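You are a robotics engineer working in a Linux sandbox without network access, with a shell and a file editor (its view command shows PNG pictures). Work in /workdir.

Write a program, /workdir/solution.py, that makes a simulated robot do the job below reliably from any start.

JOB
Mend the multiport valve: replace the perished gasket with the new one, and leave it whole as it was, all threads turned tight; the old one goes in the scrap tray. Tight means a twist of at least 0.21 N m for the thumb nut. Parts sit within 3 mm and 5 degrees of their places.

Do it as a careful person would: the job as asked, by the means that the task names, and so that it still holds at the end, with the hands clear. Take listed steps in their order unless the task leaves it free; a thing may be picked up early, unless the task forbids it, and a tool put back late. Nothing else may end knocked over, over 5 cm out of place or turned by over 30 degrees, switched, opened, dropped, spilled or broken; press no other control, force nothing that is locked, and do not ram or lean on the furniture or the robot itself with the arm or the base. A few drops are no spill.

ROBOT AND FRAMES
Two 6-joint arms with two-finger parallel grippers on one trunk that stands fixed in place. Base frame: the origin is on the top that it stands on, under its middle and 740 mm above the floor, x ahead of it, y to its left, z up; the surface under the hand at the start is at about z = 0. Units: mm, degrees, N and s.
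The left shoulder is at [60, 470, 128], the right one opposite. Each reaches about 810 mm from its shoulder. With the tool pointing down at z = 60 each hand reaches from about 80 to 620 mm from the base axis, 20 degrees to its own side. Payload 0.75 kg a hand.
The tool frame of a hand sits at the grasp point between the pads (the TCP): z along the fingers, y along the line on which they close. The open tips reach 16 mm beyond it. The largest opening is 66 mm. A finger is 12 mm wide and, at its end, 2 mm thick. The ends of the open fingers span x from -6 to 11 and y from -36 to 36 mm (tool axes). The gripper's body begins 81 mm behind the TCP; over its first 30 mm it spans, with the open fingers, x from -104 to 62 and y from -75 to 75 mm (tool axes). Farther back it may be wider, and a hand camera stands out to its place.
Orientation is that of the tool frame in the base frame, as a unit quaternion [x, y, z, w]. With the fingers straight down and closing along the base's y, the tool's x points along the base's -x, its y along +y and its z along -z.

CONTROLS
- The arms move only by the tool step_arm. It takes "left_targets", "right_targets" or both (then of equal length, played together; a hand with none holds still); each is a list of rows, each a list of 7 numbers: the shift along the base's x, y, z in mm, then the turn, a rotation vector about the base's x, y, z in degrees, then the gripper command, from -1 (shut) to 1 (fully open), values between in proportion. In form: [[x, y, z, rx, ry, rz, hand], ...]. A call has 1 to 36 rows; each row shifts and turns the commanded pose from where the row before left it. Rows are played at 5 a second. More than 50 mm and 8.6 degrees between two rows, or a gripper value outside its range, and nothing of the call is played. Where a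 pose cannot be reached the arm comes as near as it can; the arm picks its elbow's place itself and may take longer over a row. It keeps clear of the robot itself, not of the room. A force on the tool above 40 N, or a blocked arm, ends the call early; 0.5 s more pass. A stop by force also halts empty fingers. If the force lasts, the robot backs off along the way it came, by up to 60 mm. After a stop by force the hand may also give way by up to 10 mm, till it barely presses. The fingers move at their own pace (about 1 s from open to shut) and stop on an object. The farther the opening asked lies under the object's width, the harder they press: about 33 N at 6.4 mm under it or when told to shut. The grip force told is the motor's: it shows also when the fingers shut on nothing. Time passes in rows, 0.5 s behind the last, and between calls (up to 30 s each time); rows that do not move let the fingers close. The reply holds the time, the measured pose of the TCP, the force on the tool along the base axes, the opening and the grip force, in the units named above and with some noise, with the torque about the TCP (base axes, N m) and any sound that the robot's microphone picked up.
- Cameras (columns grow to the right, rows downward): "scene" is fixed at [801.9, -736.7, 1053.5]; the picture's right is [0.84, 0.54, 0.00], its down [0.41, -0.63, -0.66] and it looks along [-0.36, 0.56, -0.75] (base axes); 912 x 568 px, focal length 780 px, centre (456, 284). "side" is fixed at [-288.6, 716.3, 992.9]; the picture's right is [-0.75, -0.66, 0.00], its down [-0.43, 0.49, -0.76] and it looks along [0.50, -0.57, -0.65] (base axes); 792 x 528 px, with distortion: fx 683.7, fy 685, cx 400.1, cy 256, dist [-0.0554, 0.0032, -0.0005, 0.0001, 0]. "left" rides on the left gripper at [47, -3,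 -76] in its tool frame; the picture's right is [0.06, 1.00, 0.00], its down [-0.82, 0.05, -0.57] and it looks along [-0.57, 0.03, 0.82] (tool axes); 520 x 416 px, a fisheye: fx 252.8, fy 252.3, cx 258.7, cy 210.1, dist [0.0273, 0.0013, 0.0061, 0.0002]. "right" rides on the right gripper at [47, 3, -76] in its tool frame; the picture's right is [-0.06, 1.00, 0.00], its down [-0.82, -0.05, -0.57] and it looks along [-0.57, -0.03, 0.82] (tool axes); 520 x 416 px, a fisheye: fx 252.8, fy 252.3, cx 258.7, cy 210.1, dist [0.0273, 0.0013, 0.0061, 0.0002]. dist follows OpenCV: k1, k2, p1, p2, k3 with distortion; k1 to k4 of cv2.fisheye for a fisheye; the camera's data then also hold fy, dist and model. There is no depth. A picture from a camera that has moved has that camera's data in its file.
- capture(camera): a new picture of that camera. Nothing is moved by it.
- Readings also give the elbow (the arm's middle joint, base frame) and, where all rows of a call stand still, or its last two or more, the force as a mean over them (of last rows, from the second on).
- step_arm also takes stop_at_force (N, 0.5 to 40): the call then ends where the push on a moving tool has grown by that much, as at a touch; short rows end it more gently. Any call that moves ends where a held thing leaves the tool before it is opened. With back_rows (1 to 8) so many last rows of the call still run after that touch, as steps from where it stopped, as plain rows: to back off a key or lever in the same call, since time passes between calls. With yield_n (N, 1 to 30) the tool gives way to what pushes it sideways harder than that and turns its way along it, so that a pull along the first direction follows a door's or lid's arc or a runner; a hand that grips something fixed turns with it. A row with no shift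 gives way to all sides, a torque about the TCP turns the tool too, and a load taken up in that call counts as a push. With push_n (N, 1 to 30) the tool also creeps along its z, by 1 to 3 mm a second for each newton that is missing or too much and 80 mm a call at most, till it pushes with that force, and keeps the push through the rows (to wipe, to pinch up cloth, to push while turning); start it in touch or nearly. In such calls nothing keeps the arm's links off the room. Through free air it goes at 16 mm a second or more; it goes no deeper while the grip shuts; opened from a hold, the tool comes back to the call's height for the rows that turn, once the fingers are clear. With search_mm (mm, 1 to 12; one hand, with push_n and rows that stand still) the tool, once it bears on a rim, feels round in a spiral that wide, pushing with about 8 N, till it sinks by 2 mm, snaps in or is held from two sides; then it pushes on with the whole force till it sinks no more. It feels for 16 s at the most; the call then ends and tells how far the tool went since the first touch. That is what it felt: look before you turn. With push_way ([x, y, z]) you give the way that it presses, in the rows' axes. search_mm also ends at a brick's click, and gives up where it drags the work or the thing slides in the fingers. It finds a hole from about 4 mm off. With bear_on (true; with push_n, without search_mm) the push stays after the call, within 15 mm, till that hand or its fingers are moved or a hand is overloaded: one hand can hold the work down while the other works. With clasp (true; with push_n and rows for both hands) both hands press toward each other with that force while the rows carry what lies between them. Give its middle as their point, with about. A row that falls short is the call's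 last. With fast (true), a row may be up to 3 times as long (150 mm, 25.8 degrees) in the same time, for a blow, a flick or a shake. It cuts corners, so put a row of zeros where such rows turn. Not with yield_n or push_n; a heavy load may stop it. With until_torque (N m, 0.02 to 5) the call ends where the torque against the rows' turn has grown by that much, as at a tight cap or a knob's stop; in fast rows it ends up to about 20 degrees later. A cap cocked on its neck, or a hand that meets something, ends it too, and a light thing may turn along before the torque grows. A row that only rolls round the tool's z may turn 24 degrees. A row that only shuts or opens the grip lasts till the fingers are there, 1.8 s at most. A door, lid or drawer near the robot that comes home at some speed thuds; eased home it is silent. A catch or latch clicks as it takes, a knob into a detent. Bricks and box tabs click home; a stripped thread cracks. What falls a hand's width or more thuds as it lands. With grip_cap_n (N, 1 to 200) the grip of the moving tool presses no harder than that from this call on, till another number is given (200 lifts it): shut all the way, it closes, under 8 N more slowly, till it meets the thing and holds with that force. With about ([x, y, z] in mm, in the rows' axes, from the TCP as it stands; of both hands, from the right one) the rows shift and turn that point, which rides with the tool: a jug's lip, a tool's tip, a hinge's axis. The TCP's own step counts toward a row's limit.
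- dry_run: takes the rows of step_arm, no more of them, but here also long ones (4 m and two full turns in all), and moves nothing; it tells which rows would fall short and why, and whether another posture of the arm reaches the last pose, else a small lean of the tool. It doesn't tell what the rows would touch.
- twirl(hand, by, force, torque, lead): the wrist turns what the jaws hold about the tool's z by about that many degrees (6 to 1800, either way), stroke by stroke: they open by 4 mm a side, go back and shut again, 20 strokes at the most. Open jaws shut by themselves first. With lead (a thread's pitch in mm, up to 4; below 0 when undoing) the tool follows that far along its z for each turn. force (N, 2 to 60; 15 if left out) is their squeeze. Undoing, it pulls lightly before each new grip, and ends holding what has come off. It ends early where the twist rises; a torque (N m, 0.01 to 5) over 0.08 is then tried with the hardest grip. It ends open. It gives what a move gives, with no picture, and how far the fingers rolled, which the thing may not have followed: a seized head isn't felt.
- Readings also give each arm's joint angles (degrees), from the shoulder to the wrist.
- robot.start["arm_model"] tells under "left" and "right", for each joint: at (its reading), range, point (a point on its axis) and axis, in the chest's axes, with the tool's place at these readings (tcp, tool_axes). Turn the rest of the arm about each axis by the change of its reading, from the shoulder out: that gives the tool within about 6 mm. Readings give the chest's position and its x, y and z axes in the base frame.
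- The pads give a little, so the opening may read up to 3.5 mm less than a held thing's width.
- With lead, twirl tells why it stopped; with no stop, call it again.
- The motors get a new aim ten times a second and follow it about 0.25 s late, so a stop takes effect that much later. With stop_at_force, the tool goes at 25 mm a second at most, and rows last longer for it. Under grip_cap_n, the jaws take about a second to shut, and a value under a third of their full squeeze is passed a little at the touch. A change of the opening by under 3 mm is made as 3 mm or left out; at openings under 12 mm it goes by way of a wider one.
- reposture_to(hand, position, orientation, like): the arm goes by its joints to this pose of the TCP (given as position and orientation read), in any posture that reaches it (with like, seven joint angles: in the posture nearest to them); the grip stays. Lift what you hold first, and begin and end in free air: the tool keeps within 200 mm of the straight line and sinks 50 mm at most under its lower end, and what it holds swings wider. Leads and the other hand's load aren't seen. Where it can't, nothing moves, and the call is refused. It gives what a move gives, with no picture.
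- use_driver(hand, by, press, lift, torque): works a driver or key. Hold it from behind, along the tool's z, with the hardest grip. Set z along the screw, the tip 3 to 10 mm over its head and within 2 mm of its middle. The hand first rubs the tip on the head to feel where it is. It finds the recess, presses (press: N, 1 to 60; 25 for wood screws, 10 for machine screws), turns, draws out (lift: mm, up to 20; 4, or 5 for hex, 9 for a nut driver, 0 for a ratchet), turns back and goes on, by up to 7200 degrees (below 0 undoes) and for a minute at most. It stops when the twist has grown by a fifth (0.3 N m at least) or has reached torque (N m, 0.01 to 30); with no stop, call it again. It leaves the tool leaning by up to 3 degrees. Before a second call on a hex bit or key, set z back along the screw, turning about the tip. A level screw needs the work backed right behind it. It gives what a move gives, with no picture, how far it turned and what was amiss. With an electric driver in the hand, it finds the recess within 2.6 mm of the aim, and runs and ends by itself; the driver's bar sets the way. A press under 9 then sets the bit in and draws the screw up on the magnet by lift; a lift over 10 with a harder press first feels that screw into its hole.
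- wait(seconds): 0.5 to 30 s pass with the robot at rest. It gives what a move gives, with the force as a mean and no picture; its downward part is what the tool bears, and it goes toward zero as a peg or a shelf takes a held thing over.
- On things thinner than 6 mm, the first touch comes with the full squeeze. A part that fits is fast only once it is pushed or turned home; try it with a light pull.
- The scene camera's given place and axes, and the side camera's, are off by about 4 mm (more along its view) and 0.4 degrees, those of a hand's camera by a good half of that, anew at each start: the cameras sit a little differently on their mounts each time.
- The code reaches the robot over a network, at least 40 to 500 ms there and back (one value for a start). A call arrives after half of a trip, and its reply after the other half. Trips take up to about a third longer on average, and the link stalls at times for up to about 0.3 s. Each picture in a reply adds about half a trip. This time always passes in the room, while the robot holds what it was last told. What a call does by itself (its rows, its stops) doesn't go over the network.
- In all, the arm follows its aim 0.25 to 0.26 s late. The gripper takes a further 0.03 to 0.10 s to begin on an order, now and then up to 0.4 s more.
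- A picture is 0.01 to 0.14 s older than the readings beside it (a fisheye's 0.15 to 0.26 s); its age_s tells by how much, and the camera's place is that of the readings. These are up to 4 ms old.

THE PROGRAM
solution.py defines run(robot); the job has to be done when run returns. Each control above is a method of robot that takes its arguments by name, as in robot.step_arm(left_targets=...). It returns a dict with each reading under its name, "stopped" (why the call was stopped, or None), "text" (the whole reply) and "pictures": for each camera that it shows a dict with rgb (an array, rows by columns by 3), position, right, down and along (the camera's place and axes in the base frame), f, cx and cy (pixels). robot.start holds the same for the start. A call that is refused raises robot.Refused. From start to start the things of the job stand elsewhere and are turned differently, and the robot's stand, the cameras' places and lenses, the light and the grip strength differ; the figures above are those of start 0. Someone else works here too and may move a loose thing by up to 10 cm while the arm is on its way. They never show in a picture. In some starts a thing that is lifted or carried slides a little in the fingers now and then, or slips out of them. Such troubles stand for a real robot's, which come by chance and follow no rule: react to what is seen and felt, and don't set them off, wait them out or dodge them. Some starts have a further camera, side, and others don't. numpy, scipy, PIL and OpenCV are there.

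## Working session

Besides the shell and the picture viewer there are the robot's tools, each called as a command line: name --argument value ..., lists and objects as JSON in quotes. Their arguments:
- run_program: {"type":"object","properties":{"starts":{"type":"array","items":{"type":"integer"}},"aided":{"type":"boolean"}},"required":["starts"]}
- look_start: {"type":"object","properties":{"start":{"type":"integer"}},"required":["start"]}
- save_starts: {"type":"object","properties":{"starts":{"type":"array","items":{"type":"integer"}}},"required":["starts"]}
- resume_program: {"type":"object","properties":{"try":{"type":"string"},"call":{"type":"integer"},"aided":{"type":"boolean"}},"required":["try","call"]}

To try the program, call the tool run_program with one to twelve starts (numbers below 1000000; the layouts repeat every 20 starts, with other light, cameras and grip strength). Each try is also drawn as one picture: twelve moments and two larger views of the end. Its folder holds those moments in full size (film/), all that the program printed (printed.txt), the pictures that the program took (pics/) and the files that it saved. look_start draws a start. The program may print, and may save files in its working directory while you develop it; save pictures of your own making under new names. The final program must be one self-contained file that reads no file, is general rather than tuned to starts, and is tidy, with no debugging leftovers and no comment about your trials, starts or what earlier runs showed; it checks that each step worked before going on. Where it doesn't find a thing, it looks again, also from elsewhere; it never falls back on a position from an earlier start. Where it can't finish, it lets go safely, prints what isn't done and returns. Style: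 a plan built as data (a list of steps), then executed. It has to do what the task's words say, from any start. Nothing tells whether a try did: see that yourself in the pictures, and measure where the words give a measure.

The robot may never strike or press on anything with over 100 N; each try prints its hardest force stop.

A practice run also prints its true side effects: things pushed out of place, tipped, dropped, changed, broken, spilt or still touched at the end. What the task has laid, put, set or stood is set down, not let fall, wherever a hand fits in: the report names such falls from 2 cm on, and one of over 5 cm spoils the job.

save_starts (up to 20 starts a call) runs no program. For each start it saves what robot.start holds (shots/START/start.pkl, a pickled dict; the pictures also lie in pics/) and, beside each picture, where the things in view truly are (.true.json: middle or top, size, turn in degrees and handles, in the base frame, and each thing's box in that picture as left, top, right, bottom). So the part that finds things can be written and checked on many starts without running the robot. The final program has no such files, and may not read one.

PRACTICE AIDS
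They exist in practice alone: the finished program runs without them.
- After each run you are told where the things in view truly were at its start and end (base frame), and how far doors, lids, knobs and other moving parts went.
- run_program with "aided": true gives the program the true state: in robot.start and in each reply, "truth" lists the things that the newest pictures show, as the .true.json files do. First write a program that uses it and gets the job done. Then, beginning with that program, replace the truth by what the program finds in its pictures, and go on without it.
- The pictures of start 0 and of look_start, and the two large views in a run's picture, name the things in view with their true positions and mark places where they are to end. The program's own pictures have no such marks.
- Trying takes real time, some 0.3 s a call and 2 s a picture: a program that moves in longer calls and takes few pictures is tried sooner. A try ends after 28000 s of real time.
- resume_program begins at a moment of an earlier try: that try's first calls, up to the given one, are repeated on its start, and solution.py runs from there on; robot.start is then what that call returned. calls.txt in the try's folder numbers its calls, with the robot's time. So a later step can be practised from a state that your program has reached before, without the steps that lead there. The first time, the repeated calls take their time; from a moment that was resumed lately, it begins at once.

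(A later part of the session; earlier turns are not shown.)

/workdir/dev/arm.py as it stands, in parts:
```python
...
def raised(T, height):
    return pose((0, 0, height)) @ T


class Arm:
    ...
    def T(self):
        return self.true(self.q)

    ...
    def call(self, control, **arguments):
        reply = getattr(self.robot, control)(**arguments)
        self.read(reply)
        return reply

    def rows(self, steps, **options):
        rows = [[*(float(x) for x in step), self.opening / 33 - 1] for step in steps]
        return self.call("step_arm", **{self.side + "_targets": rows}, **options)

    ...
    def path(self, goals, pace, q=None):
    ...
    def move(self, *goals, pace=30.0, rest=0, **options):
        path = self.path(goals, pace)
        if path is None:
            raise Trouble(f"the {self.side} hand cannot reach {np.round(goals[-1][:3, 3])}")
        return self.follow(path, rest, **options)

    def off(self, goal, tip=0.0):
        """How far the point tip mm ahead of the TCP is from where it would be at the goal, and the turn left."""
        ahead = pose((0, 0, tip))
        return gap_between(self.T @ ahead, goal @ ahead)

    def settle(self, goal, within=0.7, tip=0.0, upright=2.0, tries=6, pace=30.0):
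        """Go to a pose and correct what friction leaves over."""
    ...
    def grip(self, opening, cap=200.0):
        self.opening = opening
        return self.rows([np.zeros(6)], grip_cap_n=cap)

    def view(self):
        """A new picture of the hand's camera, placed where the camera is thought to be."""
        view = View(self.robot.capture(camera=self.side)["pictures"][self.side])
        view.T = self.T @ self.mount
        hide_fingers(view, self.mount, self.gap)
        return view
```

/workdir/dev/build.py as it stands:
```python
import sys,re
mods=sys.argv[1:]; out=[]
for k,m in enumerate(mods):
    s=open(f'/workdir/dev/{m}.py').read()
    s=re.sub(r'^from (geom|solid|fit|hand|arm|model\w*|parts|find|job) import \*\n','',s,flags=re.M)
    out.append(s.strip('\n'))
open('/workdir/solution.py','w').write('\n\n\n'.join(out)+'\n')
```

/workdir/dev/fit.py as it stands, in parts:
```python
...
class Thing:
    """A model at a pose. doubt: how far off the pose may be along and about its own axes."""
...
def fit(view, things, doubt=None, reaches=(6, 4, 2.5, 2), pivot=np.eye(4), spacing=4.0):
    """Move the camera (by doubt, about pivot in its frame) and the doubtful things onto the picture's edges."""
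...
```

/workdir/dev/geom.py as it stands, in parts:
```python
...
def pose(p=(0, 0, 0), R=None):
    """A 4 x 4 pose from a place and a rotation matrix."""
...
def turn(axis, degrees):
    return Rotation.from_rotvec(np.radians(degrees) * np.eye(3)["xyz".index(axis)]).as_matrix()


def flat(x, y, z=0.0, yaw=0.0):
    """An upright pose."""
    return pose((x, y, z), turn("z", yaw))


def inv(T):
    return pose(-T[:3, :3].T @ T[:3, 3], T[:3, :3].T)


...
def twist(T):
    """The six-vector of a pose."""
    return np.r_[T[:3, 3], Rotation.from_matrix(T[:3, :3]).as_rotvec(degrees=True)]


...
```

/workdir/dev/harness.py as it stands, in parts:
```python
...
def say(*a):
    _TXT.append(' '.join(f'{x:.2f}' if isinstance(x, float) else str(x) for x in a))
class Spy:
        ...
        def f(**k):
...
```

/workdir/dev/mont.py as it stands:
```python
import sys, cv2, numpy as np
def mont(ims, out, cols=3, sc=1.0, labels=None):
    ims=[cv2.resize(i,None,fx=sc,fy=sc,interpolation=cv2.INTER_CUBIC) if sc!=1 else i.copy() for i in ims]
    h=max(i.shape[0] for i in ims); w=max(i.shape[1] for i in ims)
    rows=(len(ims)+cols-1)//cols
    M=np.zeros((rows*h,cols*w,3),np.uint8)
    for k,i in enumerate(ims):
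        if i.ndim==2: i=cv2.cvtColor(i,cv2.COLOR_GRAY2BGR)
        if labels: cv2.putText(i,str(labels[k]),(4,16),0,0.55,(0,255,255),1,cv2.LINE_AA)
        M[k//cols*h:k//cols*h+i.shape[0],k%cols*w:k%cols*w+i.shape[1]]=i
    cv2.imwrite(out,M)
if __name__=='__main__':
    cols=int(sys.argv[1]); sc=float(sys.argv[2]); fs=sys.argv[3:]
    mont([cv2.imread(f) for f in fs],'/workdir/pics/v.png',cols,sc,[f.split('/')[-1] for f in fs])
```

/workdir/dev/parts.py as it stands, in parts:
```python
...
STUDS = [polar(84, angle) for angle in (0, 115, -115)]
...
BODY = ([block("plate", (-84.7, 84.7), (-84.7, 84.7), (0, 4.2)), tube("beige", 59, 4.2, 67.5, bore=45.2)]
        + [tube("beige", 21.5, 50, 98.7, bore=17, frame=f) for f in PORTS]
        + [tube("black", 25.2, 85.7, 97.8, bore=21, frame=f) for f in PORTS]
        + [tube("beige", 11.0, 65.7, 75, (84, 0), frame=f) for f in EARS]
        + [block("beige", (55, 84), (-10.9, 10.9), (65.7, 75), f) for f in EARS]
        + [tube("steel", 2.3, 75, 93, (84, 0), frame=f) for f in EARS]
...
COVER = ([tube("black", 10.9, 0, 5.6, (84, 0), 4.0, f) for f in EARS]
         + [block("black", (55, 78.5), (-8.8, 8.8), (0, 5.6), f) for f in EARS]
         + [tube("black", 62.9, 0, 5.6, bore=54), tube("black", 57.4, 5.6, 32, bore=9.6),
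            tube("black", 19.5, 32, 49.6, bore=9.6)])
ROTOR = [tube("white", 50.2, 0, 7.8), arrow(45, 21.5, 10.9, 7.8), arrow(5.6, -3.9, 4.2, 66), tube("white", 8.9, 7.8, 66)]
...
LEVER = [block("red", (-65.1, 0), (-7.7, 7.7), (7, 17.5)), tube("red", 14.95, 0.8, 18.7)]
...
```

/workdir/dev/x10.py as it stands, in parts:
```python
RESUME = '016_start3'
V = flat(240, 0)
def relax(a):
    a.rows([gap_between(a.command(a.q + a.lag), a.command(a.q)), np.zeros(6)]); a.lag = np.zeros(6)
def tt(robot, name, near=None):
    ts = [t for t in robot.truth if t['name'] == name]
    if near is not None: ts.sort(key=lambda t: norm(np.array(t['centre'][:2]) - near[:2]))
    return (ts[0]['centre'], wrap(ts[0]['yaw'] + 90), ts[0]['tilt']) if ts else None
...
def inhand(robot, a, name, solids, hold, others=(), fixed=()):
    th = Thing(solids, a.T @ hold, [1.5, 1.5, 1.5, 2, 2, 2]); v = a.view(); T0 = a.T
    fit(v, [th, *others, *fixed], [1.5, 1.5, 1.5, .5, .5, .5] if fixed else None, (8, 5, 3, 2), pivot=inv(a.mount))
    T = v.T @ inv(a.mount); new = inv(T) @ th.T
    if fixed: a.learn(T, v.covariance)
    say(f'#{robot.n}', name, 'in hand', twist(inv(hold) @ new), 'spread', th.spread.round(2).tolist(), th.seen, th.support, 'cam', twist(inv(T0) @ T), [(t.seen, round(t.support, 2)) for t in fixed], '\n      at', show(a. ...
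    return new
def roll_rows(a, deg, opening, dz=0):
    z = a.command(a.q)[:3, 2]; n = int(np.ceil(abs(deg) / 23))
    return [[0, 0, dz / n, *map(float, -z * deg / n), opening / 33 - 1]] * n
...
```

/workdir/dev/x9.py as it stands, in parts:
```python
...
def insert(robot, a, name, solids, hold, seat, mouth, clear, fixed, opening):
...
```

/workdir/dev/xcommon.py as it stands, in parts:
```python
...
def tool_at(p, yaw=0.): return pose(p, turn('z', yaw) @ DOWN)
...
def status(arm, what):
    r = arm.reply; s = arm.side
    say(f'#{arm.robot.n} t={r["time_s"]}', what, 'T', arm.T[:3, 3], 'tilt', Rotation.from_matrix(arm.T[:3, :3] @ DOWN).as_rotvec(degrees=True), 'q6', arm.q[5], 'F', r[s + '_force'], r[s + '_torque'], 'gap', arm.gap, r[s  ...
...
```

```bash
cd /workdir; grep -n "thumb\|\[(\[" runs/013_start3/say.txt | head -8; ls runs/017_start3/pics/*.png; python3 - <<'EOF'
import cv2,glob,sys
sys.path.insert(0,'dev')
from mont import mont
fs=sorted(glob.glob('runs/017_start3/pics/*.png'))
ims=[cv2.imread(f)[40:300,120:400] for f in fs[:8]]
mont(ims,'pics/v.png',4,1.7,[f[-12:] for f in fs])
EOF
```

```text
12:[([324.0, 0.0, 110.0], 94.0, 0), ([204.0, 76.0, 104.0], -90.0, 0), ([379.0, -129.0, 23.0], -171.0, 0)]
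14:[([323.0, 0.0, 139.0], 94.0, 1), ([204.0, 76.0, 104.0], -90.0, 0), ([379.0, -129.0, 23.0], -171.0, 0)]
15:[([388.0, -279.0, 57.0], 4.0, 1), ([204.0, 76.0, 104.0], -90.0, 0), ([379.0, -129.0, 23.0], -171.0, 0)]
17:[([390.0, -279.0, 27.0], 4.0, 1), ([204.0, 76.0, 104.0], -90.0, 0), ([379.0, -129.0, 23.0], -171.0, 0)]
18:[([380.0, -285.0, 23.0], 4.0, 0), ([204.0, 76.0, 104.0], -90.0, 0), ([379.0, -129.0, 23.0], -171.0, 0)]
30:[([380.0, -285.0, 23.0], 4.0, 0), ([204.0, 76.0, 110.0], 141.0, 0), ([379.0, -129.0, 23.0], -171.0, 0)]
32:[([380.0, -285.0, 23.0], 4.0, 0), ([205.0, 75.0, 136.0], 141.0, 0), ([379.0, -129.0, 23.0], -171.0, 0)]
33:[([380.0, -285.0, 23.0], 4.0, 0), ([199.0, 200.0, 45.0], 61.0, 0), ([379.0, -129.0, 23.0], -171.0, 0)]
runs/017_start3/pics/472_left.png
runs/017_start3/pics/476_left.png
runs/017_start3/pics/481_left.png
runs/017_start3/pics/483_left.png
runs/017_start3/pics/485_left.png
runs/017_start3/pics/488_left.png
runs/017_start3/pics/490_left.png
runs/017_start3/pics/492_left.png
runs/017_start3/pics/495_left.png
runs/017_start3/pics/497_left.png
runs/017_start3/pics/510_left.png
```

View /workdir/pics/v.png

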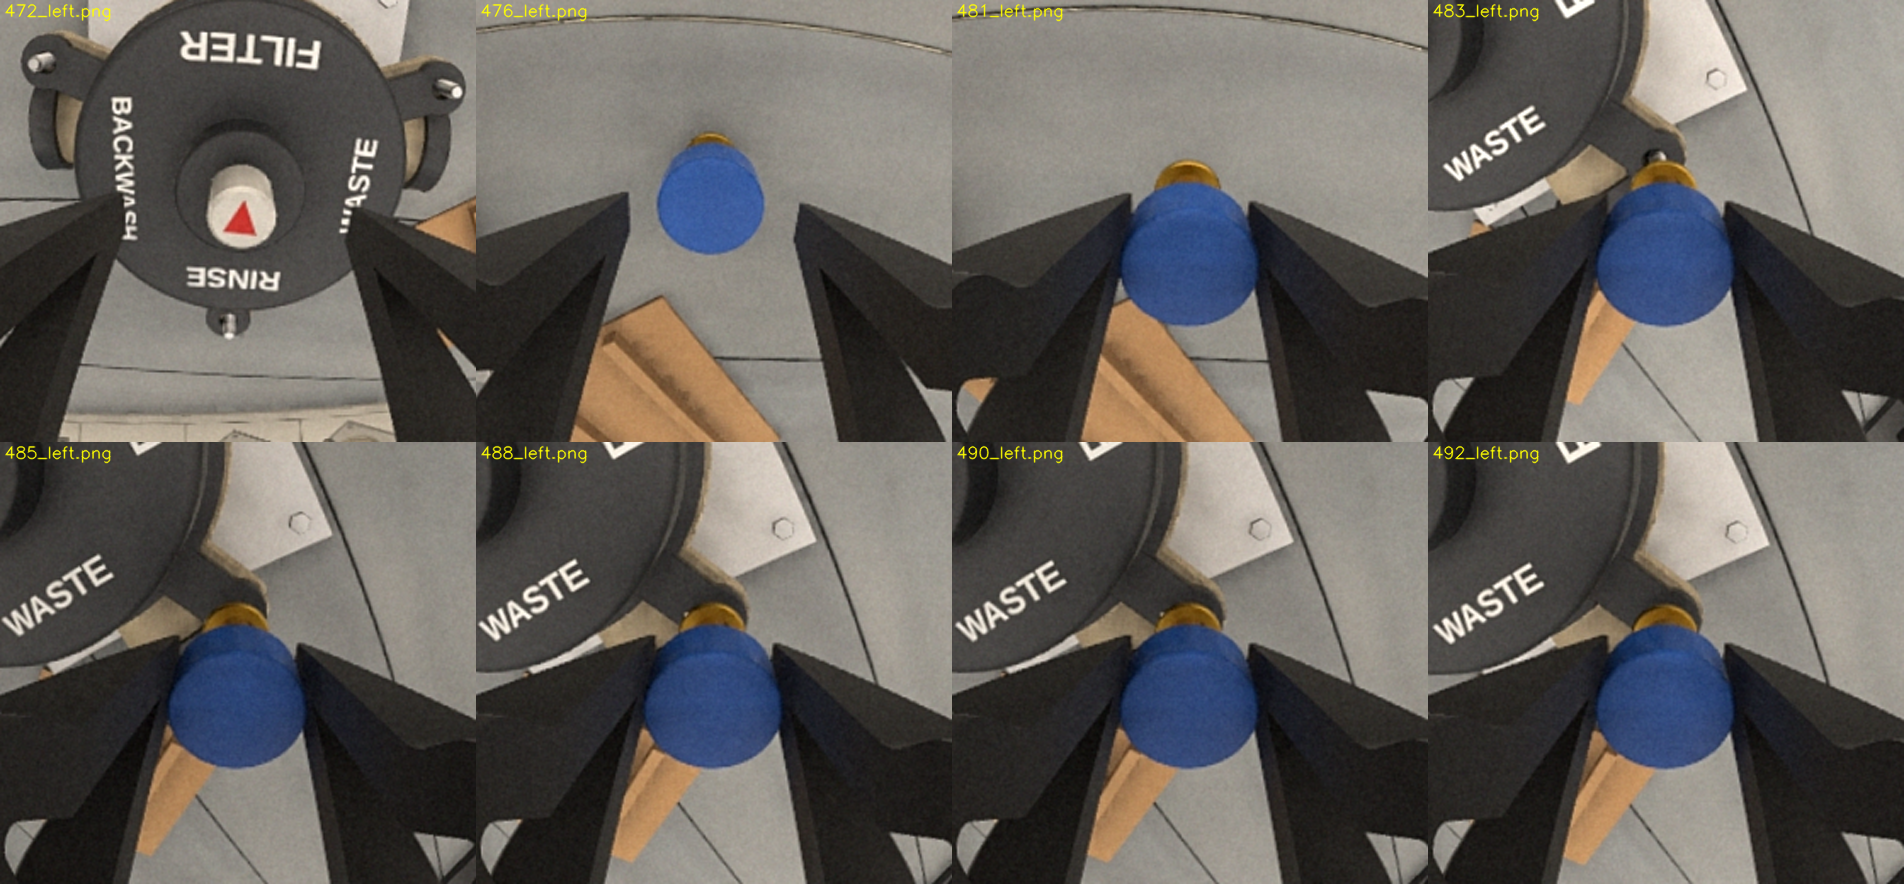

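```bash
cd /workdir; sed -n 428,434p runs/017_start3/calls.txt; sed -n '1,/^def experiment/p' dev/x10.py | sed '$d' | sed "s/RESUME = '016_start3'/RESUME = '017_start3'/" > dev/x11.py
cat >> dev/x11.py <<'EOF'
def experiment(robot, L, R):
    a = L; name = 'thumb nut'; seat = V @ flat(*STUDS[1][:2], 81, 60); a.lag[:] = 0
    status(a, 'begin')
    a.rows([np.zeros(6)] * 3, push_n=5, search_mm=4); status(a, 'searched'); a.view(); say('   ', tt(robot, name, seat[:3, 3]))
    if a.T[2, 3] > 134: return
    still = lambda o, dz=0: [[0, 0, dz, 0, 0, 0, o / 33 - 1]]
    for k in range(9):
        a.call('step_arm', left_targets=roll_rows(a, -270, 0, -.75) + still(0), until_torque=0.1); status(a, 'stroke'); a.view(); say('   ', tt(robot, name, seat[:3, 3]))
        if a.reply['stopped']: break
        a.call('step_arm', left_targets=still(37) + roll_rows(a, 270, 37) + still(37) + still(0)); status(a, 'back')
    for k in range(12):
        a.call('step_arm', left_targets=roll_rows(a, -3, 0) + still(0) * 2); status(a, 'creep')
    a.view(); say('   ', tt(robot, name, seat[:3, 3]))
EOF
python3 dev/build.py geom solid fit hand parts arm harness xcommon x11
```

```text
428 810.4 s capture
429 811.8 s step_arm
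430 813.6 s step_arm
431 813.6 s capture
432 815.5 s step_arm
433 815.6 s capture
434 817.6 s step_arm
```

resume_program --try "017_start3" --call 430 --aided true

```text
start 3: the program ran to its end; ended at 914 s after 41 calls; force stops 0; side effects: valve nut is still touched; picture: runs/018_start3/film.png
truly, at the start (base frame, mm): new gasket middle [348.0, 163.0, 16.0], turned -47.0 degrees; valve cover middle [258.0, 0.0, 100.0], turned -90.0 degrees; thumb nut middle [324.0, 0.0, 104.0], turned -90.0 degrees; thumb nut middle [205.0, 76.0, 104.0], turned -90.0 degrees; thumb nut middle [205.0, -76.0, 104.0], turned -90.0 degrees; selector lever middle [214.0, 0.0, 139.0], turned -90.0 degrees; valve scrap top [236.0, -319.0, 4.0], turned -56.0 degrees; packing card middle [348.0, 163.0, 6.0], turned -57.0 degrees; scrap tray middle [236.0, -319.0, 16.0], turned -56.0 degrees; leaflet middle [596.0, -19.0, 133.0], turned -83.0 degrees
truly, at the end (base frame, mm): valve rotor middle [240.0, 0.0, 110.0], turned -94.0 degrees; valve cover middle [259.0, -1.0, 100.0], turned -90.0 degrees; thumb nut middle [381.0, -285.0, 23.0], turned 4.0 degrees; thumb nut middle [204.0, 76.0, 104.0], turned 83.0 degrees; thumb nut middle [379.0, -129.0, 23.0], turned -171.0 degrees; selector lever middle [374.0, -202.0, 9.0], turned -90.0 degrees; perished gasket middle [239.0, -317.0, 8.0], turned -90.0 degrees; valve scrap top [236.0, -318.0, 4.0], turned -56.0 degrees; packing card middle [348.0, 164.0, 6.0], turned -57.0 degrees; scrap tray middle [236.0, -318.0, 16.0], turned -56.0 degrees; leaflet middle [596.0, -19.0, 133.0], turned -83.0 degrees
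```

```bash
cd /workdir; cat $(ls -td runs/*/ | head -1)say.txt
```

```text
#0 t=813.6 begin T [204.1  75.5 136.5] tilt [-0.7 -0.1 59.9] q6 127.10 F [1.1, -2.8, 12.2] [0.39, 0.11, 0.0] gap 27.50 33.30
  #1 t=819.9 step_arm ['the left tool went since the first touch: [-1.0, 0.6, -6.0]', 'stopped in row 3 (left hand): it sank and bears again, or is held from two sides; the commanded pose is now the measured one'] STOPPED stopped in row 3 (left hand): it sank and bears again, or is held from two sides; the commanded pose is now the measured one
#1 t=819.9 searched T [203.1  76.1 130.3] tilt [-1.3  0.1 59.9] q6 127.10 F [-0.4, -0.3, 0.7] [0.25, 0.13, -0.01] gap 27.50 32.90
    ([204.0, 76.0, 110.0], -149.0, 0)
#3 t=825.3 stroke T [204.5  76.5 129.4] tilt [ -1.    1.9 150.9] q6 -142.30 F [1.1, -1.3, -1.7] [-0.2, 0.42, 0.04] gap 27.50 32.70
    ([204.0, 76.0, 109.0], -59.0, 0)
#5 t=829.8 back T [203.5  76.6 127.4] tilt [-1.7  0.1 60.2] q6 127.40 F [0.1, -0.4, -0.1] [-0.14, -0.16, 0.03] gap 27.20 33.00
#6 t=833.8 stroke T [204.1  76.9 127.2] tilt [ -1.4   1.7 150.4] q6 -142.50 F [0.9, -3.5, 1.5] [0.11, 0.12, 0.03] gap 27.20 33.00
    ([204.0, 76.0, 109.0], 33.0, 0)
#8 t=838.3 back T [203.2  76.4 127.2] tilt [-1.8  0.2 59.7] q6 126.90 F [-0.7, 1.2, 0.1] [-0.15, -0.1, 0.02] gap 27.50 32.60
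#9 t=843.9 stroke T [204.4  76.6 126.6] tilt [ -1.4   1.8 150.5] q6 -142.50 F [0.5, 0.7, -0.3] [-0.06, 0.12, 0.01] gap 27.50 32.70
    ([204.0, 76.0, 108.0], 124.0, 0)
#11 t=848.4 back T [203.   76.  126.7] tilt [-1.7  0.5 60. ] q6 127.00 F [-0.1, 1.2, 0.8] [-0.28, -0.3, 0.02] gap 27.20 33.00
#12 t=854.0 stroke T [204.6  76.5 125.9] tilt [ -1.3   2.3 150.7] q6 -142.50 F [0.7, -0.3, -1.2] [-0.17, 0.4, 0.07] gap 27.20 33.10
    ([204.0, 76.0, 107.0], -145.0, 0)
#14 t=858.5 back T [203.1  76.  124.5] tilt [-2.1  0.3 59.9] q6 127.10 F [1.1, -4.0, 0.0] [0.12, 0.05, 0.04] gap 27.50 33.20
#15 t=863.4 stroke T [204.7  76.4 123.7] tilt [ -1.8   2.5 150.6] q6 -142.40 F [0.6, -0.4, -0.8] [-0.23, 0.09, 0.04] gap 27.50 32.80
    ([204.0, 76.0, 106.0], -53.0, 0)
#17 t=867.9 back T [203.3  76.6 122.4] tilt [-2.3  0.1 59.8] q6 127.10 F [0.0, -0.2, 0.6] [-0.25, -0.23, 0.01] gap 27.20 33.20
#18 t=873.5 stroke T [204.3  76.9 122.1] tilt [ -1.9   2.2 150.7] q6 -142.10 F [1.1, -0.1, -0.2] [-0.3, 0.29, 0.08] gap 27.20 32.70
    ([204.0, 76.0, 106.0], 37.0, 0)
#20 t=878.0 back T [203.   75.8 122.2] tilt [-2.5  0.2 59.8] q6 127.10 F [-0.7, -0.5, 0.8] [-0.24, -0.29, -0.03] gap 27.20 33.10
#21 t=884.0 stroke T [204.8  76.5 121.3] tilt [ -2.    2.7 150.7] q6 -142.30 F [1.4, -2.8, 0.3] [-0.18, 0.14, 0.07] gap 27.20 33.10
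    ([204.0, 76.0, 105.0], 129.0, 0)
#23 t=888.5 back T [203.   76.  120.5] tilt [-2.6  0.3 60.1] q6 127.30 F [1.5, -1.4, 0.1] [-0.26, -0.31, 0.01] gap 27.20 32.90
#24 t=894.1 stroke T [204.7  76.7 119.4] tilt [ -2.1   2.8 151. ] q6 -142.00 F [1.1, 0.1, -0.3] [-0.32, 0.23, 0.09] gap 27.20 33.20
    ([204.0, 76.0, 104.0], -141.0, 0)
#26 t=898.6 back T [203.1  76.4 119.5] tilt [-2.6  0.4 59.9] q6 127.00 F [-1.0, 1.0, -0.2] [-0.25, -0.25, 0.05] gap 27.20 33.00
  #27 t=899.8 step_arm ['stopped in row 3 (left hand): the torque grew by the amount asked; the commanded pose is now the measured one'] STOPPED stopped in row 3 (left hand): the torque grew by the amount asked; the commanded pose is now the measured one
#27 t=899.8 stroke T [202.8  76.7 119.5] tilt [-2.5 -0.1 38.6] q6 105.70 F [-0.4, 1.3, -0.6] [0.07, -0.11, -0.16] gap 27.20 32.60
    ([205.0, 76.0, 104.0], -162.0, 0)
#29 t=901.1 creep T [202.7  76.6 119.5] tilt [-2.5  0.  37.8] q6 104.90 F [-0.4, 1.3, 0.7] [-0.14, -0.14, 0.16] gap 27.20 32.80
#30 t=902.3 creep T [202.9  76.7 119.5] tilt [-2.5  0.1 35.3] q6 102.30 F [-0.2, -4.2, 4.3] [0.34, 0.12, 0.17] gap 27.20 32.90
#31 t=903.5 creep T [202.7  76.6 119.5] tilt [-2.5 -0.1 32.6] q6 99.70 F [0.9, -0.9, 2.3] [0.21, 0.28, 0.28] gap 27.20 33.10
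#32 t=904.6 creep T [202.7  76.7 119.5] tilt [-2.4 -0.2 30.1] q6 97.20 F [0.5, -1.6, 2.2] [0.17, 0.29, 0.3] gap 27.20 33.40
#33 t=905.8 creep T [202.7  76.7 119.5] tilt [-2.4 -0.2 27.2] q6 94.30 F [0.0, -1.6, 2.5] [0.12, 0.25, 0.34] gap 27.20 32.40
#34 t=907.0 creep T [202.7  76.7 119.4] tilt [-2.4 -0.3 24.7] q6 91.80 F [0.6, -1.5, 0.8] [0.09, 0.23, 0.36] gap 27.20 33.00
#35 t=908.2 creep T [202.7  76.7 119.4] tilt [-2.4 -0.3 22. ] q6 89.10 F [-2.4, 2.7, 0.4] [-0.19, 0.03, 0.47] gap 27.20 32.70
#36 t=909.4 creep T [202.4  76.6 119.4] tilt [-2.4 -0.4 18.2] q6 85.30 F [-0.7, 1.0, 0.6] [-0.16, 0.04, 0.36] gap 26.90 33.30
#37 t=910.6 creep T [202.4  76.9 119.3] tilt [-2.3 -0.5 15.3] q6 82.40 F [0.9, -3.6, 1.4] [0.25, 0.21, 0.45] gap 27.20 33.10
#38 t=911.8 creep T [202.4  76.9 119.3] tilt [-2.3 -0.5 13.3] q6 80.40 F [0.5, -1.3, 0.9] [0.01, 0.1, 0.58] gap 27.20 33.10
#39 t=913.0 creep T [202.4  77.  119.3] tilt [-2.3 -0.6 10.6] q6 77.70 F [0.4, -3.1, 1.2] [0.19, 0.14, 0.57] gap 27.20 32.80
#40 t=914.2 creep T [202.4  77.  119.3] tilt [-2.3 -0.6  8. ] q6 75.10 F [-2.5, 3.9, 0.2] [-0.26, -0.04, 0.6] gap 27.20 33.10
    ([204.0, 76.0, 104.0], 173.0, 0)
```

```bash
cd /workdir; tail -1 runs/018_start3/calls.txt
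sed -n '1,/^def experiment/p' dev/x10.py | sed '$d' | sed "s/RESUME = '016_start3'/RESUME = '018_start3'/" > dev/x12.py
cat >> dev/x12.py <<'EOF'
def experiment(robot, L, R):
    a = L; name = 'thumb nut'; seat = V @ flat(*STUDS[1][:2], 81, 60); a.lag[:] = 0
    still = lambda o, dz=0: [[0, 0, dz, 0, 0, 0, o / 33 - 1]]
    for k in range(16):
        a.call('step_arm', left_targets=roll_rows(a, -6, 0) + still(0) * 2); status(a, 'creep')
        if k % 2: a.view(); say('   ', tt(robot, name, seat[:3, 3]))
    a.grip(40); a.move(raised(a.T, 70), pace=8); a.move(tool_at([230, 380, 220]))
    a = R; fixed = [Thing(BODY, V), Thing(COVER, raised(V, 75), [.7, .7, .3, .1, .1, .7]), Thing(ROTOR, raised(V, 77), [.7, .7, .3, .1, .1, 4])]
    name = 'selector lever'
    T = flat(400, -202, -1.5) @ pose(R=turn('y', -4))
    a.grip(46); g = tool_at([400, -202, 16])
    a.move(raised(g, 120), raised(g, 35), rest=2)
    th = Thing(LEVER, T, [4, 4, 1.5, 1, 3, 4]); v = a.view(); fit(v, [th], None, (12, 8, 5, 3, 2)); say('lever', twist(th.T), th.seen, th.support, tt(robot, name))
    g = th.T @ tool_at([0, 0, 17])
    a.move(g, pace=8, rest=2); a.settle(g, tries=3, upright=1.2); relax(a); a.grip(0); status(a, 'grip')
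    hold = inv(a.T) @ th.T
    a.move(raised(g, 25), pace=5, rest=2); hold = inhand(robot, a, name, LEVER, hold)
    seat = raised(V, 129); g = seat @ inv(hold)
    a.move(raised(a.T, 160), raised(g, 50), raised(g, 35), rest=2)
    hold = inhand(robot, a, name, LEVER, hold, (), fixed); g = seat @ inv(hold)
    a.move(raised(g, 19), pace=5, rest=2); hold = inhand(robot, a, name, LEVER, hold, (), fixed); g = seat @ inv(hold)
    say('settle', a.settle(raised(g, 16), within=.5, tries=4, upright=1.5), a.off(g))
    for z in (12, 9, 6, 3, 0, -2, -4, -6):
        a.move(raised(g, z), pace=2, rest=2); status(a, f'down {z}'); say('   off', a.off(g)); a.view(); say('   ', tt(robot, name), tt(robot, 'valve rotor'))
        if a.off(g)[2] < z * -1 - 7: break
EOF
python3 dev/build.py geom solid fit hand parts arm harness xcommon x12
```

```text
471 914.3 s capture
```

resume_program --try "018_start3" --call 471 --aided true

```text
start 3: the program ran to its end; ended at 979 s after 59 calls; force stops 0; side effects: valve lever is still touched; picture: runs/019_start3/film.png
truly, at the start (base frame, mm): new gasket middle [348.0, 163.0, 16.0], turned -47.0 degrees; valve cover middle [258.0, 0.0, 100.0], turned -90.0 degrees; thumb nut middle [324.0, 0.0, 104.0], turned -90.0 degrees; thumb nut middle [205.0, 76.0, 104.0], turned -90.0 degrees; thumb nut middle [205.0, -76.0, 104.0], turned -90.0 degrees; selector lever middle [214.0, 0.0, 139.0], turned -90.0 degrees; valve scrap top [236.0, -319.0, 4.0], turned -56.0 degrees; packing card middle [348.0, 163.0, 6.0], turned -57.0 degrees; scrap tray middle [236.0, -319.0, 16.0], turned -56.0 degrees; leaflet middle [596.0, -19.0, 133.0], turned -83.0 degrees
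truly, at the end (base frame, mm): valve rotor middle [240.0, 0.0, 110.0], turned -94.0 degrees; valve cover middle [259.0, -1.0, 100.0], turned -90.0 degrees; thumb nut middle [381.0, -285.0, 23.0], turned 4.0 degrees; thumb nut middle [204.0, 76.0, 104.0], turned 60.0 degrees; thumb nut middle [379.0, -129.0, 23.0], turned -171.0 degrees; selector lever middle [215.0, 0.0, 139.0], turned -90.0 degrees; perished gasket middle [239.0, -317.0, 8.0], turned -90.0 degrees; valve scrap top [236.0, -318.0, 4.0], turned -56.0 degrees; packing card middle [348.0, 164.0, 6.0], turned -57.0 degrees; scrap tray middle [236.0, -318.0, 16.0], turned -56.0 degrees; leaflet middle [596.0, -19.0, 133.0], turned -83.0 degrees
```

```bash
cd /workdir; cat $(ls -td runs/*/ | head -1)say.txt
```

```text
#1 t=915.5 creep T [202.6  76.9 119.3] tilt [-2.3 -0.7  1.6] q6 68.70 F [-2.4, 3.7, -0.2] [-0.36, -0.02, 0.55] gap 27.20 33.30
#2 t=916.7 creep T [202.7  77.1 119.3] tilt [-2.2 -0.8 -4. ] q6 63.10 F [-2.4, 3.7, 0.6] [-0.09, -0.03, 0.67] gap 27.20 33.10
    ([204.0, 76.0, 104.0], 163.0, 0)
#4 t=918.0 creep T [203.1  77.1 119.3] tilt [-2.2 -0.9 -9.4] q6 57.60 F [-1.7, -1.4, 1.4] [0.15, 0.13, 0.72] gap 27.20 33.00
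#5 t=919.2 creep T [203.3  77.2 119.3] tilt [ -2.2  -1.1 -14.7] q6 52.30 F [-0.1, -3.0, 0.8] [0.17, 0.15, 0.81] gap 27.20 33.20
    ([204.0, 76.0, 104.0], 155.0, 0)
#7 t=920.5 creep T [203.9  77.1 119.2] tilt [ -2.2  -1.2 -21.4] q6 45.50 F [-2.4, 2.4, 0.2] [-0.11, 0.1, 0.7] gap 27.20 33.20
#8 t=921.7 creep T [204.2  76.9 119.4] tilt [ -2.1  -1.5 -28.1] q6 38.80 F [-2.2, 3.7, -1.4] [-0.26, -0.01, 0.61] gap 27.50 32.90
    ([204.0, 76.0, 104.0], 153.0, 0)
#10 t=923.1 creep T [204.3  76.8 119.5] tilt [ -2.   -1.6 -35. ] q6 31.90 F [-1.3, 0.3, 1.5] [-0.01, 0.07, 0.5] gap 27.20 32.90
#11 t=924.3 creep T [204.2  76.7 119.5] tilt [ -2.   -1.7 -39.9] q6 27.00 F [-0.1, -1.8, 0.6] [0.11, 0.11, 0.6] gap 27.20 32.70
    ([204.0, 76.0, 104.0], 152.0, 0)
#13 t=925.6 creep T [204.3  76.5 119.5] tilt [ -2.   -1.8 -44.7] q6 22.20 F [-0.8, -0.8, -0.2] [-0.01, -0.05, 0.82] gap 27.20 33.10
#14 t=926.8 creep T [204.3  76.5 119.5] tilt [ -1.9  -2.  -51.9] q6 15.00 F [0.2, -0.7, 0.3] [-0.06, 0.01, 0.62] gap 27.20 32.90
    ([204.0, 76.0, 104.0], 151.0, 0)
#16 t=928.1 creep T [204.2  76.3 119.6] tilt [ -1.9  -2.1 -58.7] q6 8.20 F [0.5, -3.6, 0.5] [0.17, 0.11, 0.48] gap 27.20 33.10
#17 t=929.3 creep T [204.2  76.  119.6] tilt [ -1.9  -2.3 -64.6] q6 2.30 F [-0.3, -1.5, -0.8] [-0.02, 0.03, 0.54] gap 27.20 33.20
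    ([204.0, 76.0, 104.0], 151.0, 0)
#19 t=930.6 creep T [204.2  76.  119.6] tilt [ -1.8  -2.3 -69.2] q6 -2.30 F [-0.1, -3.3, 0.7] [0.07, 0.04, 0.71] gap 27.20 33.00
#20 t=931.8 creep T [203.9  75.9 119.5] tilt [ -1.7  -2.4 -75.7] q6 -8.90 F [0.9, -4.4, 2.7] [0.16, 0.24, 0.64] gap 27.20 33.30
    ([204.0, 76.0, 104.0], 150.0, 0)
#22 t=933.1 creep T [203.8  75.9 119.5] tilt [ -1.5  -2.6 -82.3] q6 -15.30 F [0.0, -4.0, 2.8] [0.12, -0.01, 0.53] gap 27.50 33.10
#23 t=934.3 creep T [203.7  76.2 119.4] tilt [ -1.3  -2.7 -88.9] q6 -21.90 F [0.3, -2.8, 0.4] [-0.13, 0.08, 0.49] gap 27.20 33.20
    ([204.0, 76.0, 104.0], 150.0, 0)
lever [ 399.8 -203.    -0.6   -0.1   -2.6   -0.4] 107 0.91 ([374.0, -202.0, 9.0], 0.0, 4)
#36 t=954.0 grip T [ 397.8 -200.3   16.5] tilt [-0.1 -2.5  0.1] q6 41.00 F [-1.2, -1.2, 2.1] [-0.05, 0.04, 0.04] gap 28.80 33.20
#38 selector lever in hand [ 0.6  2.5 -0.  -0.5 -1.2  2.8] spread [0.21, 0.28, 0.3, 1.09, 0.64, 0.16] 92 0.88 cam [ 0.  0. -0.  0.  0. -0.] [] 
      at (array([ 400.9, -202.6,   22.8]), 1.9, 3.8) truth ([374.0, -203.0, 32.0], 2.0, 4)
#40 selector lever in hand [-0.8  0.   0.9 -0.2  0.6 -0. ] spread [0.52, 0.56, 0.52, 1.17, 0.81, 0.23] 85 0.87 cam [ 0.1  0.7  0.2 -0.   0.   0. ] [(144, 0.74), (115, 0.77), (0, 0.0)] 
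      at (array([236.7,   0.8, 169.7]), 0.1, 0.8) truth ([211.0, 1.0, 180.0], 0.0, 2)
#42 selector lever in hand [-0.2  0.1  0.3  0.1  0.3 -0. ] spread [0.42, 0.45, 0.47, 1.13, 0.76, 0.25] 82 0.85 cam [ 0.1 -0.3 -0.   0.  -0.1  0. ] [(154, 0.62), (168, 0.82), (0, 0.0)] 
      at (array([240.7,  -1.2, 144.2]), -0.3, 0.5) truth ([215.0, -1.0, 154.0], 0.0, 1)
settle True [  0.1  -0.2 -15.    0.2   0.   -0.2]
#44 t=966.3 down 12 T [239.2  -0.1 157.3] tilt [ 0.6  0.4 -2.4] q6 72.00 F [4.3, 11.8, 2.9] [-0.21, 0.04, 0.02] gap 28.80 33.20
   off [  0.1   0.1 -12.3   0.   -0.    0.2]
    ([214.0, 0.0, 151.0], 0.0, 2) ([240.0, 0.0, 110.0], -4.0, 0)
#46 t=968.0 down 9 T [239.6  -0.2 151.4] tilt [ 0.7  0.4 -2.3] q6 71.80 F [-0.8, 0.2, 0.5] [0.11, -0.08, -0.05] gap 28.80 32.90
   off [-0.4  0.2 -6.4 -0.1 -0.   0. ]
    ([215.0, 0.0, 145.0], 0.0, 2) ([240.0, 0.0, 110.0], -4.0, 0)
#48 t=969.5 down 6 T [239.6  -0.2 151.3] tilt [ 0.7  0.4 -2.4] q6 71.90 F [-3.4, -10.1, -3.0] [0.16, -0.1, 0.03] gap 28.80 33.30
   off [-0.4  0.2 -6.3 -0.1 -0.   0.1]
    ([215.0, 0.0, 145.0], 0.0, 2) ([240.0, 0.0, 110.0], -4.0, 0)
#50 t=971.2 down 3 T [239.6   0.  147.2] tilt [ 0.4  0.4 -2.3] q6 71.90 F [1.9, 2.8, 3.2] [-0.23, 0.17, 0.0] gap 28.80 33.00
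   off [-0.3 -0.  -2.1  0.2  0.   0.1]
    ([215.0, 0.0, 141.0], 0.0, 2) ([240.0, 0.0, 110.0], -4.0, 0)
#52 t=973.0 down 0 T [239.2  -0.  146.4] tilt [ 1.1  0.3 -2.2] q6 71.70 F [6.2, 13.3, 2.3] [-0.26, 0.01, 0.05] gap 28.80 33.30
   off [ 0.   0.  -1.4 -0.5  0.1 -0.1]
    ([215.0, 0.0, 140.0], 0.0, 2) ([240.0, 0.0, 110.0], -4.0, 0)
#54 t=974.7 down -2 T [239.4   0.2 146.1] tilt [ 0.8  0.5 -2.2] q6 71.70 F [-1.2, -2.6, 3.7] [-0.04, 0.14, 0.03] gap 28.80 33.00
   off [-0.2 -0.2 -1.1 -0.2 -0.1 -0.1]
    ([215.0, 0.0, 140.0], 0.0, 2) ([240.0, 0.0, 110.0], -4.0, 0)
#56 t=976.6 down -4 T [239.2   0.2 145.7] tilt [ 1.1  0.  -2.1] q6 71.80 F [-1.8, -4.3, 11.2] [0.03, 0.13, -0.01] gap 28.80 32.90
   off [ 0.  -0.2 -0.7 -0.5  0.4 -0.1]
    ([215.0, 0.0, 139.0], 0.0, 2) ([240.0, 0.0, 110.0], -4.0, 0)
  #58 t=978.5 step_arm ['heard: snap'] 
#58 t=978.5 down -6 T [239.4  -0.2 144.9] tilt [ 1.1  0.4 -2.4] q6 71.90 F [-3.3, -7.2, 16.6] [-0.37, -0.07, 0.07] gap 28.80 32.90
   off [-0.2  0.2  0.1 -0.5  0.   0.2]
    ([215.0, 0.0, 139.0], 0.0, 1) ([240.0, 0.0, 110.0], -4.0, 0)
```

```bash
cd /workdir
grep -n "rotor" -A1 runs/016_start3/say.txt | cut -c1-230 | head -40; python3 - <<'EOF'
import pickle
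st,log=pickle.load(open('/workdir/runs/016_start3/log.pkl','rb'))
for i,(n,k,r) in enumerate(log):
    t=[t for t in r.get('truth') or [] if t['name']=='valve rotor']
    if t and n=='capture': print(i+1,n,t[0]['centre'],t[0]['yaw'],t[0]['tilt'])
print(log[-2][2]['text'][:900]); print(log[-1][2]['truth'][0])
EOF
```

```text
19:valve rotor seen (array([430.2, 319.7,   0.3]), 0.2, 0.2) 141 0.62 truth ([430.0, 320.0, 33.0], 0.0, 0)
20-#39 t=727.5 grip T [430.4 319.5  59.7] tilt [-0.1 -0.1  0.1] q6 19.10 F [-1.3, 0.0, 0.5] [-0.07, -0.22, 0.02] gap 17.00 32.80
21:#41 valve rotor in hand [-0.2 -0.1  0.6 -0.1 -0.2  0.2] spread [0.08, 0.07, 0.24, 0.13, 0.25, 0.22] 180 0.81 cam [ 0.  0. -0. -0. -0.  0.] [] 
22-      at (array([431.4, 319.2,  26.9]), 0.5, 0.3) truth ([431.0, 319.0, 59.0], 0.0, 0)
23:#43 valve rotor in hand [-1.3  0.1 -2.8  0.2  1.7  3.2] spread [0.18, 0.26, 0.31, 0.19, 0.28, 0.23] 178 0.81 cam [ 0.4  0.7 -0.3  0.1 -0.  -0. ] [(282, 0.87), (0, 0.0)] 
24-      at (array([236.9,  -1.1, 116.5]), 2.8, 1.4) truth ([237.0, -1.0, 149.0], 3.0, 2)
25:#45 valve rotor in hand [-0.1 -0.  -0.2  0.   0.3  0. ] spread [0.12, 0.14, 0.26, 0.16, 0.26, 0.23] 160 0.80 cam [-0.1  0.3 -0.2  0.2 -0.1 -0.1] [(381, 0.83), (0, 0.0)] 
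26-      at (array([240.3,   1.5,  83.8]), 0.1, 0.5) truth ([240.0, 1.0, 117.0], 0.0, 0)
--
32:#52 valve rotor in hand [-0.1  0.3  0.   0.3  0.1  0.1] spread [0.11, 0.13, 0.26, 0.16, 0.28, 0.24] 147 0.77 cam [ 0.2  0.2 -0.1  0.1  0.   0. ] [(386, 0.81), (0, 0.0)] 
33-      at (array([239.9,   0.2,  77. ]), 0.1, 0.1) truth ([240.0, 0.0, 110.0], 0.0, 0)
34:valve rotor left at [-0.2  0.3 -0.3 -0.1 -0.2  0. ] [0.17, 0.19, 0.4, 0.22, 0.3, 0.37] 99 0.55 ([239.0, 0.0, 110.0], 0.0, 0)
35-valve cover seen (array([271.2, 327.8,   1. ]), 0.1, 0.1) 336 0.91 truth ([289.0, 328.0, 25.0], 0.0, 0)
3 capture [430.0, 320.0, 33.0] -90.0 0
5 capture [430.0, 320.0, 33.0] -90.0 0
8 capture [430.0, 320.0, 33.0] -90.0 0
16 capture [430.0, 320.0, 33.0] -90.0 0
18 capture [430.0, 320.0, 33.0] -90.0 0
20 capture [430.0, 320.0, 33.0] -90.0 0
27 capture [430.0, 320.0, 33.0] -90.0 0
31 capture [430.0, 320.0, 33.0] -90.0 0
34 capture [430.0, 320.0, 33.0] -90.0 0
41 capture [431.0, 319.0, 59.0] -90.0 0
43 capture [237.0, -1.0, 149.0] -87.0 2
45 capture [240.0, 1.0, 117.0] -90.0 0
52 capture [240.0, 0.0, 110.0] -90.0 0
56 capture [239.0, 0.0, 110.0] -90.0 0
59 capture [239.0, 0.0, 110.0] -90.0 0
67 capture [239.0, 0.0, 110.0] -90.0 0
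69 capture [239.0, 0.0, 110.0] -90.0 0
71 capture [239.0, 0.0, 110.0] -90.0 0
77 capture [239.0, 0.0, 110.0] -90.0 0
80 capture [240.0, 0.0, 110.0] -90.0 0
84 capture [240.0, 0.0, 110.0] -90.0 0
time_s: 792.5
left_position: [237.1, 2.7, 168.1]
left_orientation: [0.015, 1.0, -0.008, -0.021]
left_force: [-2.8, 7.6, -3.7]
left_mean force: [-2.71, 7.58, -3.65]
left_torque: [-0.2, -0.12, 0.0]
left_finger_gap: 54.4
left_finger_force: 0.1
left_joint angles: [68.2, 29.7, 0.0, 58.7, 2.6, 91.8, 66.5]
left_elbow: [133.9, 284.1, 359.0]
right_position: [224.3, -373.0, 221.6]
right_orientation: [-0.001, 1.0, 0.019, 0.024]
right_force: [0.2, -0.6, -0.1]
right_mean force: [0.09, -0.1, 0.26]
right_torque: [0.02, -0.05, 0.04]
right_finger_gap: 65.9
right_finger_force: 0.1
right_joint angles: [30.0, -34.5, 0.0, 122.3, 0.5, 88.8, 29.8]
right_elbow: [-44.9, -529.9, 409.0]
left joints allow a turn about the tool's z of: [240.0, -100.0]
chest position: [0.1, 0.1, 128.1]
chest axes: [[1.0, 0.0, 0.0], [0.0, 1.0, 0.0], [0.0, 0.0, 1.0]]
{'name': 'new gasket', 'centre': [241.0, 0.0, 73.0], 'size': [103.0, 103.0, 8.0], 'yaw': -90.0, 'tilt': 0, 'foot_top_z': [69.0, 77.0]}
```

```bash
cd /workdir; python3 - <<'EOF'
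import pickle
for run in ('017_start3','018_start3','019_start3'):
    st,log=pickle.load(open(f'/workdir/runs/{run}/log.pkl','rb'))
    print(run,[(i+1,t['yaw']) for i,(n,k,r) in enumerate(log) for t in r.get('truth') or [] if t['name']=='valve rotor' and n=='capture'])
print([ (k,type(v).__name__) for k,v in log[-2][2].items()])
print(log[-2][2]['text'][-400:])
EOF
python3 - <<'EOF'
import cv2,glob,sys
sys.path.insert(0,'/workdir/dev')
from mont import mont
fs=['/workdir/runs/016_start3/pics/470_left.png']+sorted(glob.glob('/workdir/runs/019_start3/pics/*right.png'))[-11:]
ims=[cv2.imread(f)[20:320,100:420] for f in fs[:5]+fs[-1:]]
mont(ims,'/workdir/pics/v.png',3,1.7,[f[-13:] for f in fs[:5]+fs[-1:]])
EOF
```

```text
017_start3 [(4, -94.0), (9, -94.0), (11, -94.0), (13, -94.0), (16, -94.0), (18, -94.0), (20, -94.0), (22, -94.0), (24, -94.0), (37, -94.0)]
018_start3 [(2, -94.0), (4, -94.0), (7, -94.0), (10, -94.0), (13, -94.0), (16, -94.0), (19, -94.0), (22, -94.0), (25, -94.0), (28, -94.0), (41, -94.0)]
019_start3 [(3, -94.0), (6, -94.0), (9, -94.0), (12, -94.0), (15, -94.0), (18, -94.0), (21, -94.0), (24, -94.0), (30, -94.0), (38, -94.0), (40, -94.0), (42, -94.0), (45, -94.0), (47, -94.0), (49, -94.0), (51, -94.0), (53, -94.0), (55, -94.0), (57, -94.0), (59, -94.0)]
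[('stopped', 'NoneType'), ('text', 'str'), ('time_s', 'float'), ('left_position', 'list'), ('left_orientation', 'list'), ('left_force', 'list'), ('left_mean force', 'list'), ('left_torque', 'list'), ('left_finger_gap', 'float'), ('left_finger_force', 'float'), ('left_joint angles', 'list'), ('left_elbow', 'list'), ('right_position', 'list'), ('right_orientation', 'list'), ('right_force', 'list'), ('right_mean force', 'list'), ('right_torque', 'list'), ('right_finger_gap', 'float'), ('right_finger_force', 'float'), ('right_joint angles', 'list'), ('right_elbow', 'list'), ("right joints allow a turn about the tool's z of", 'list'), ('chest position', 'list'), ('chest axes', 'list'), ('heard', 'str'), ('truth', 'list'), ('pictures', 'dict')]
right_mean force: [-2.85, -7.26, 16.4]
right_torque: [-0.37, -0.07, 0.07]
right_finger_gap: 28.8
right_finger_force: 32.9
right_joint angles: [69.8, 28.6, 0.0, 65.0, 0.9, 82.8, 71.9]
right_elbow: [128.0, -285.9, 363.2]
right joints allow a turn about the tool's z of: [100.0, -240.0]
chest position: [0.1, 0.1, 128.1]
chest axes: [[1.0, 0.0, 0.0001], [0.0, 1.0, 0.0], [-0.0001, 0.0, 1.0]]
heard: snap
```

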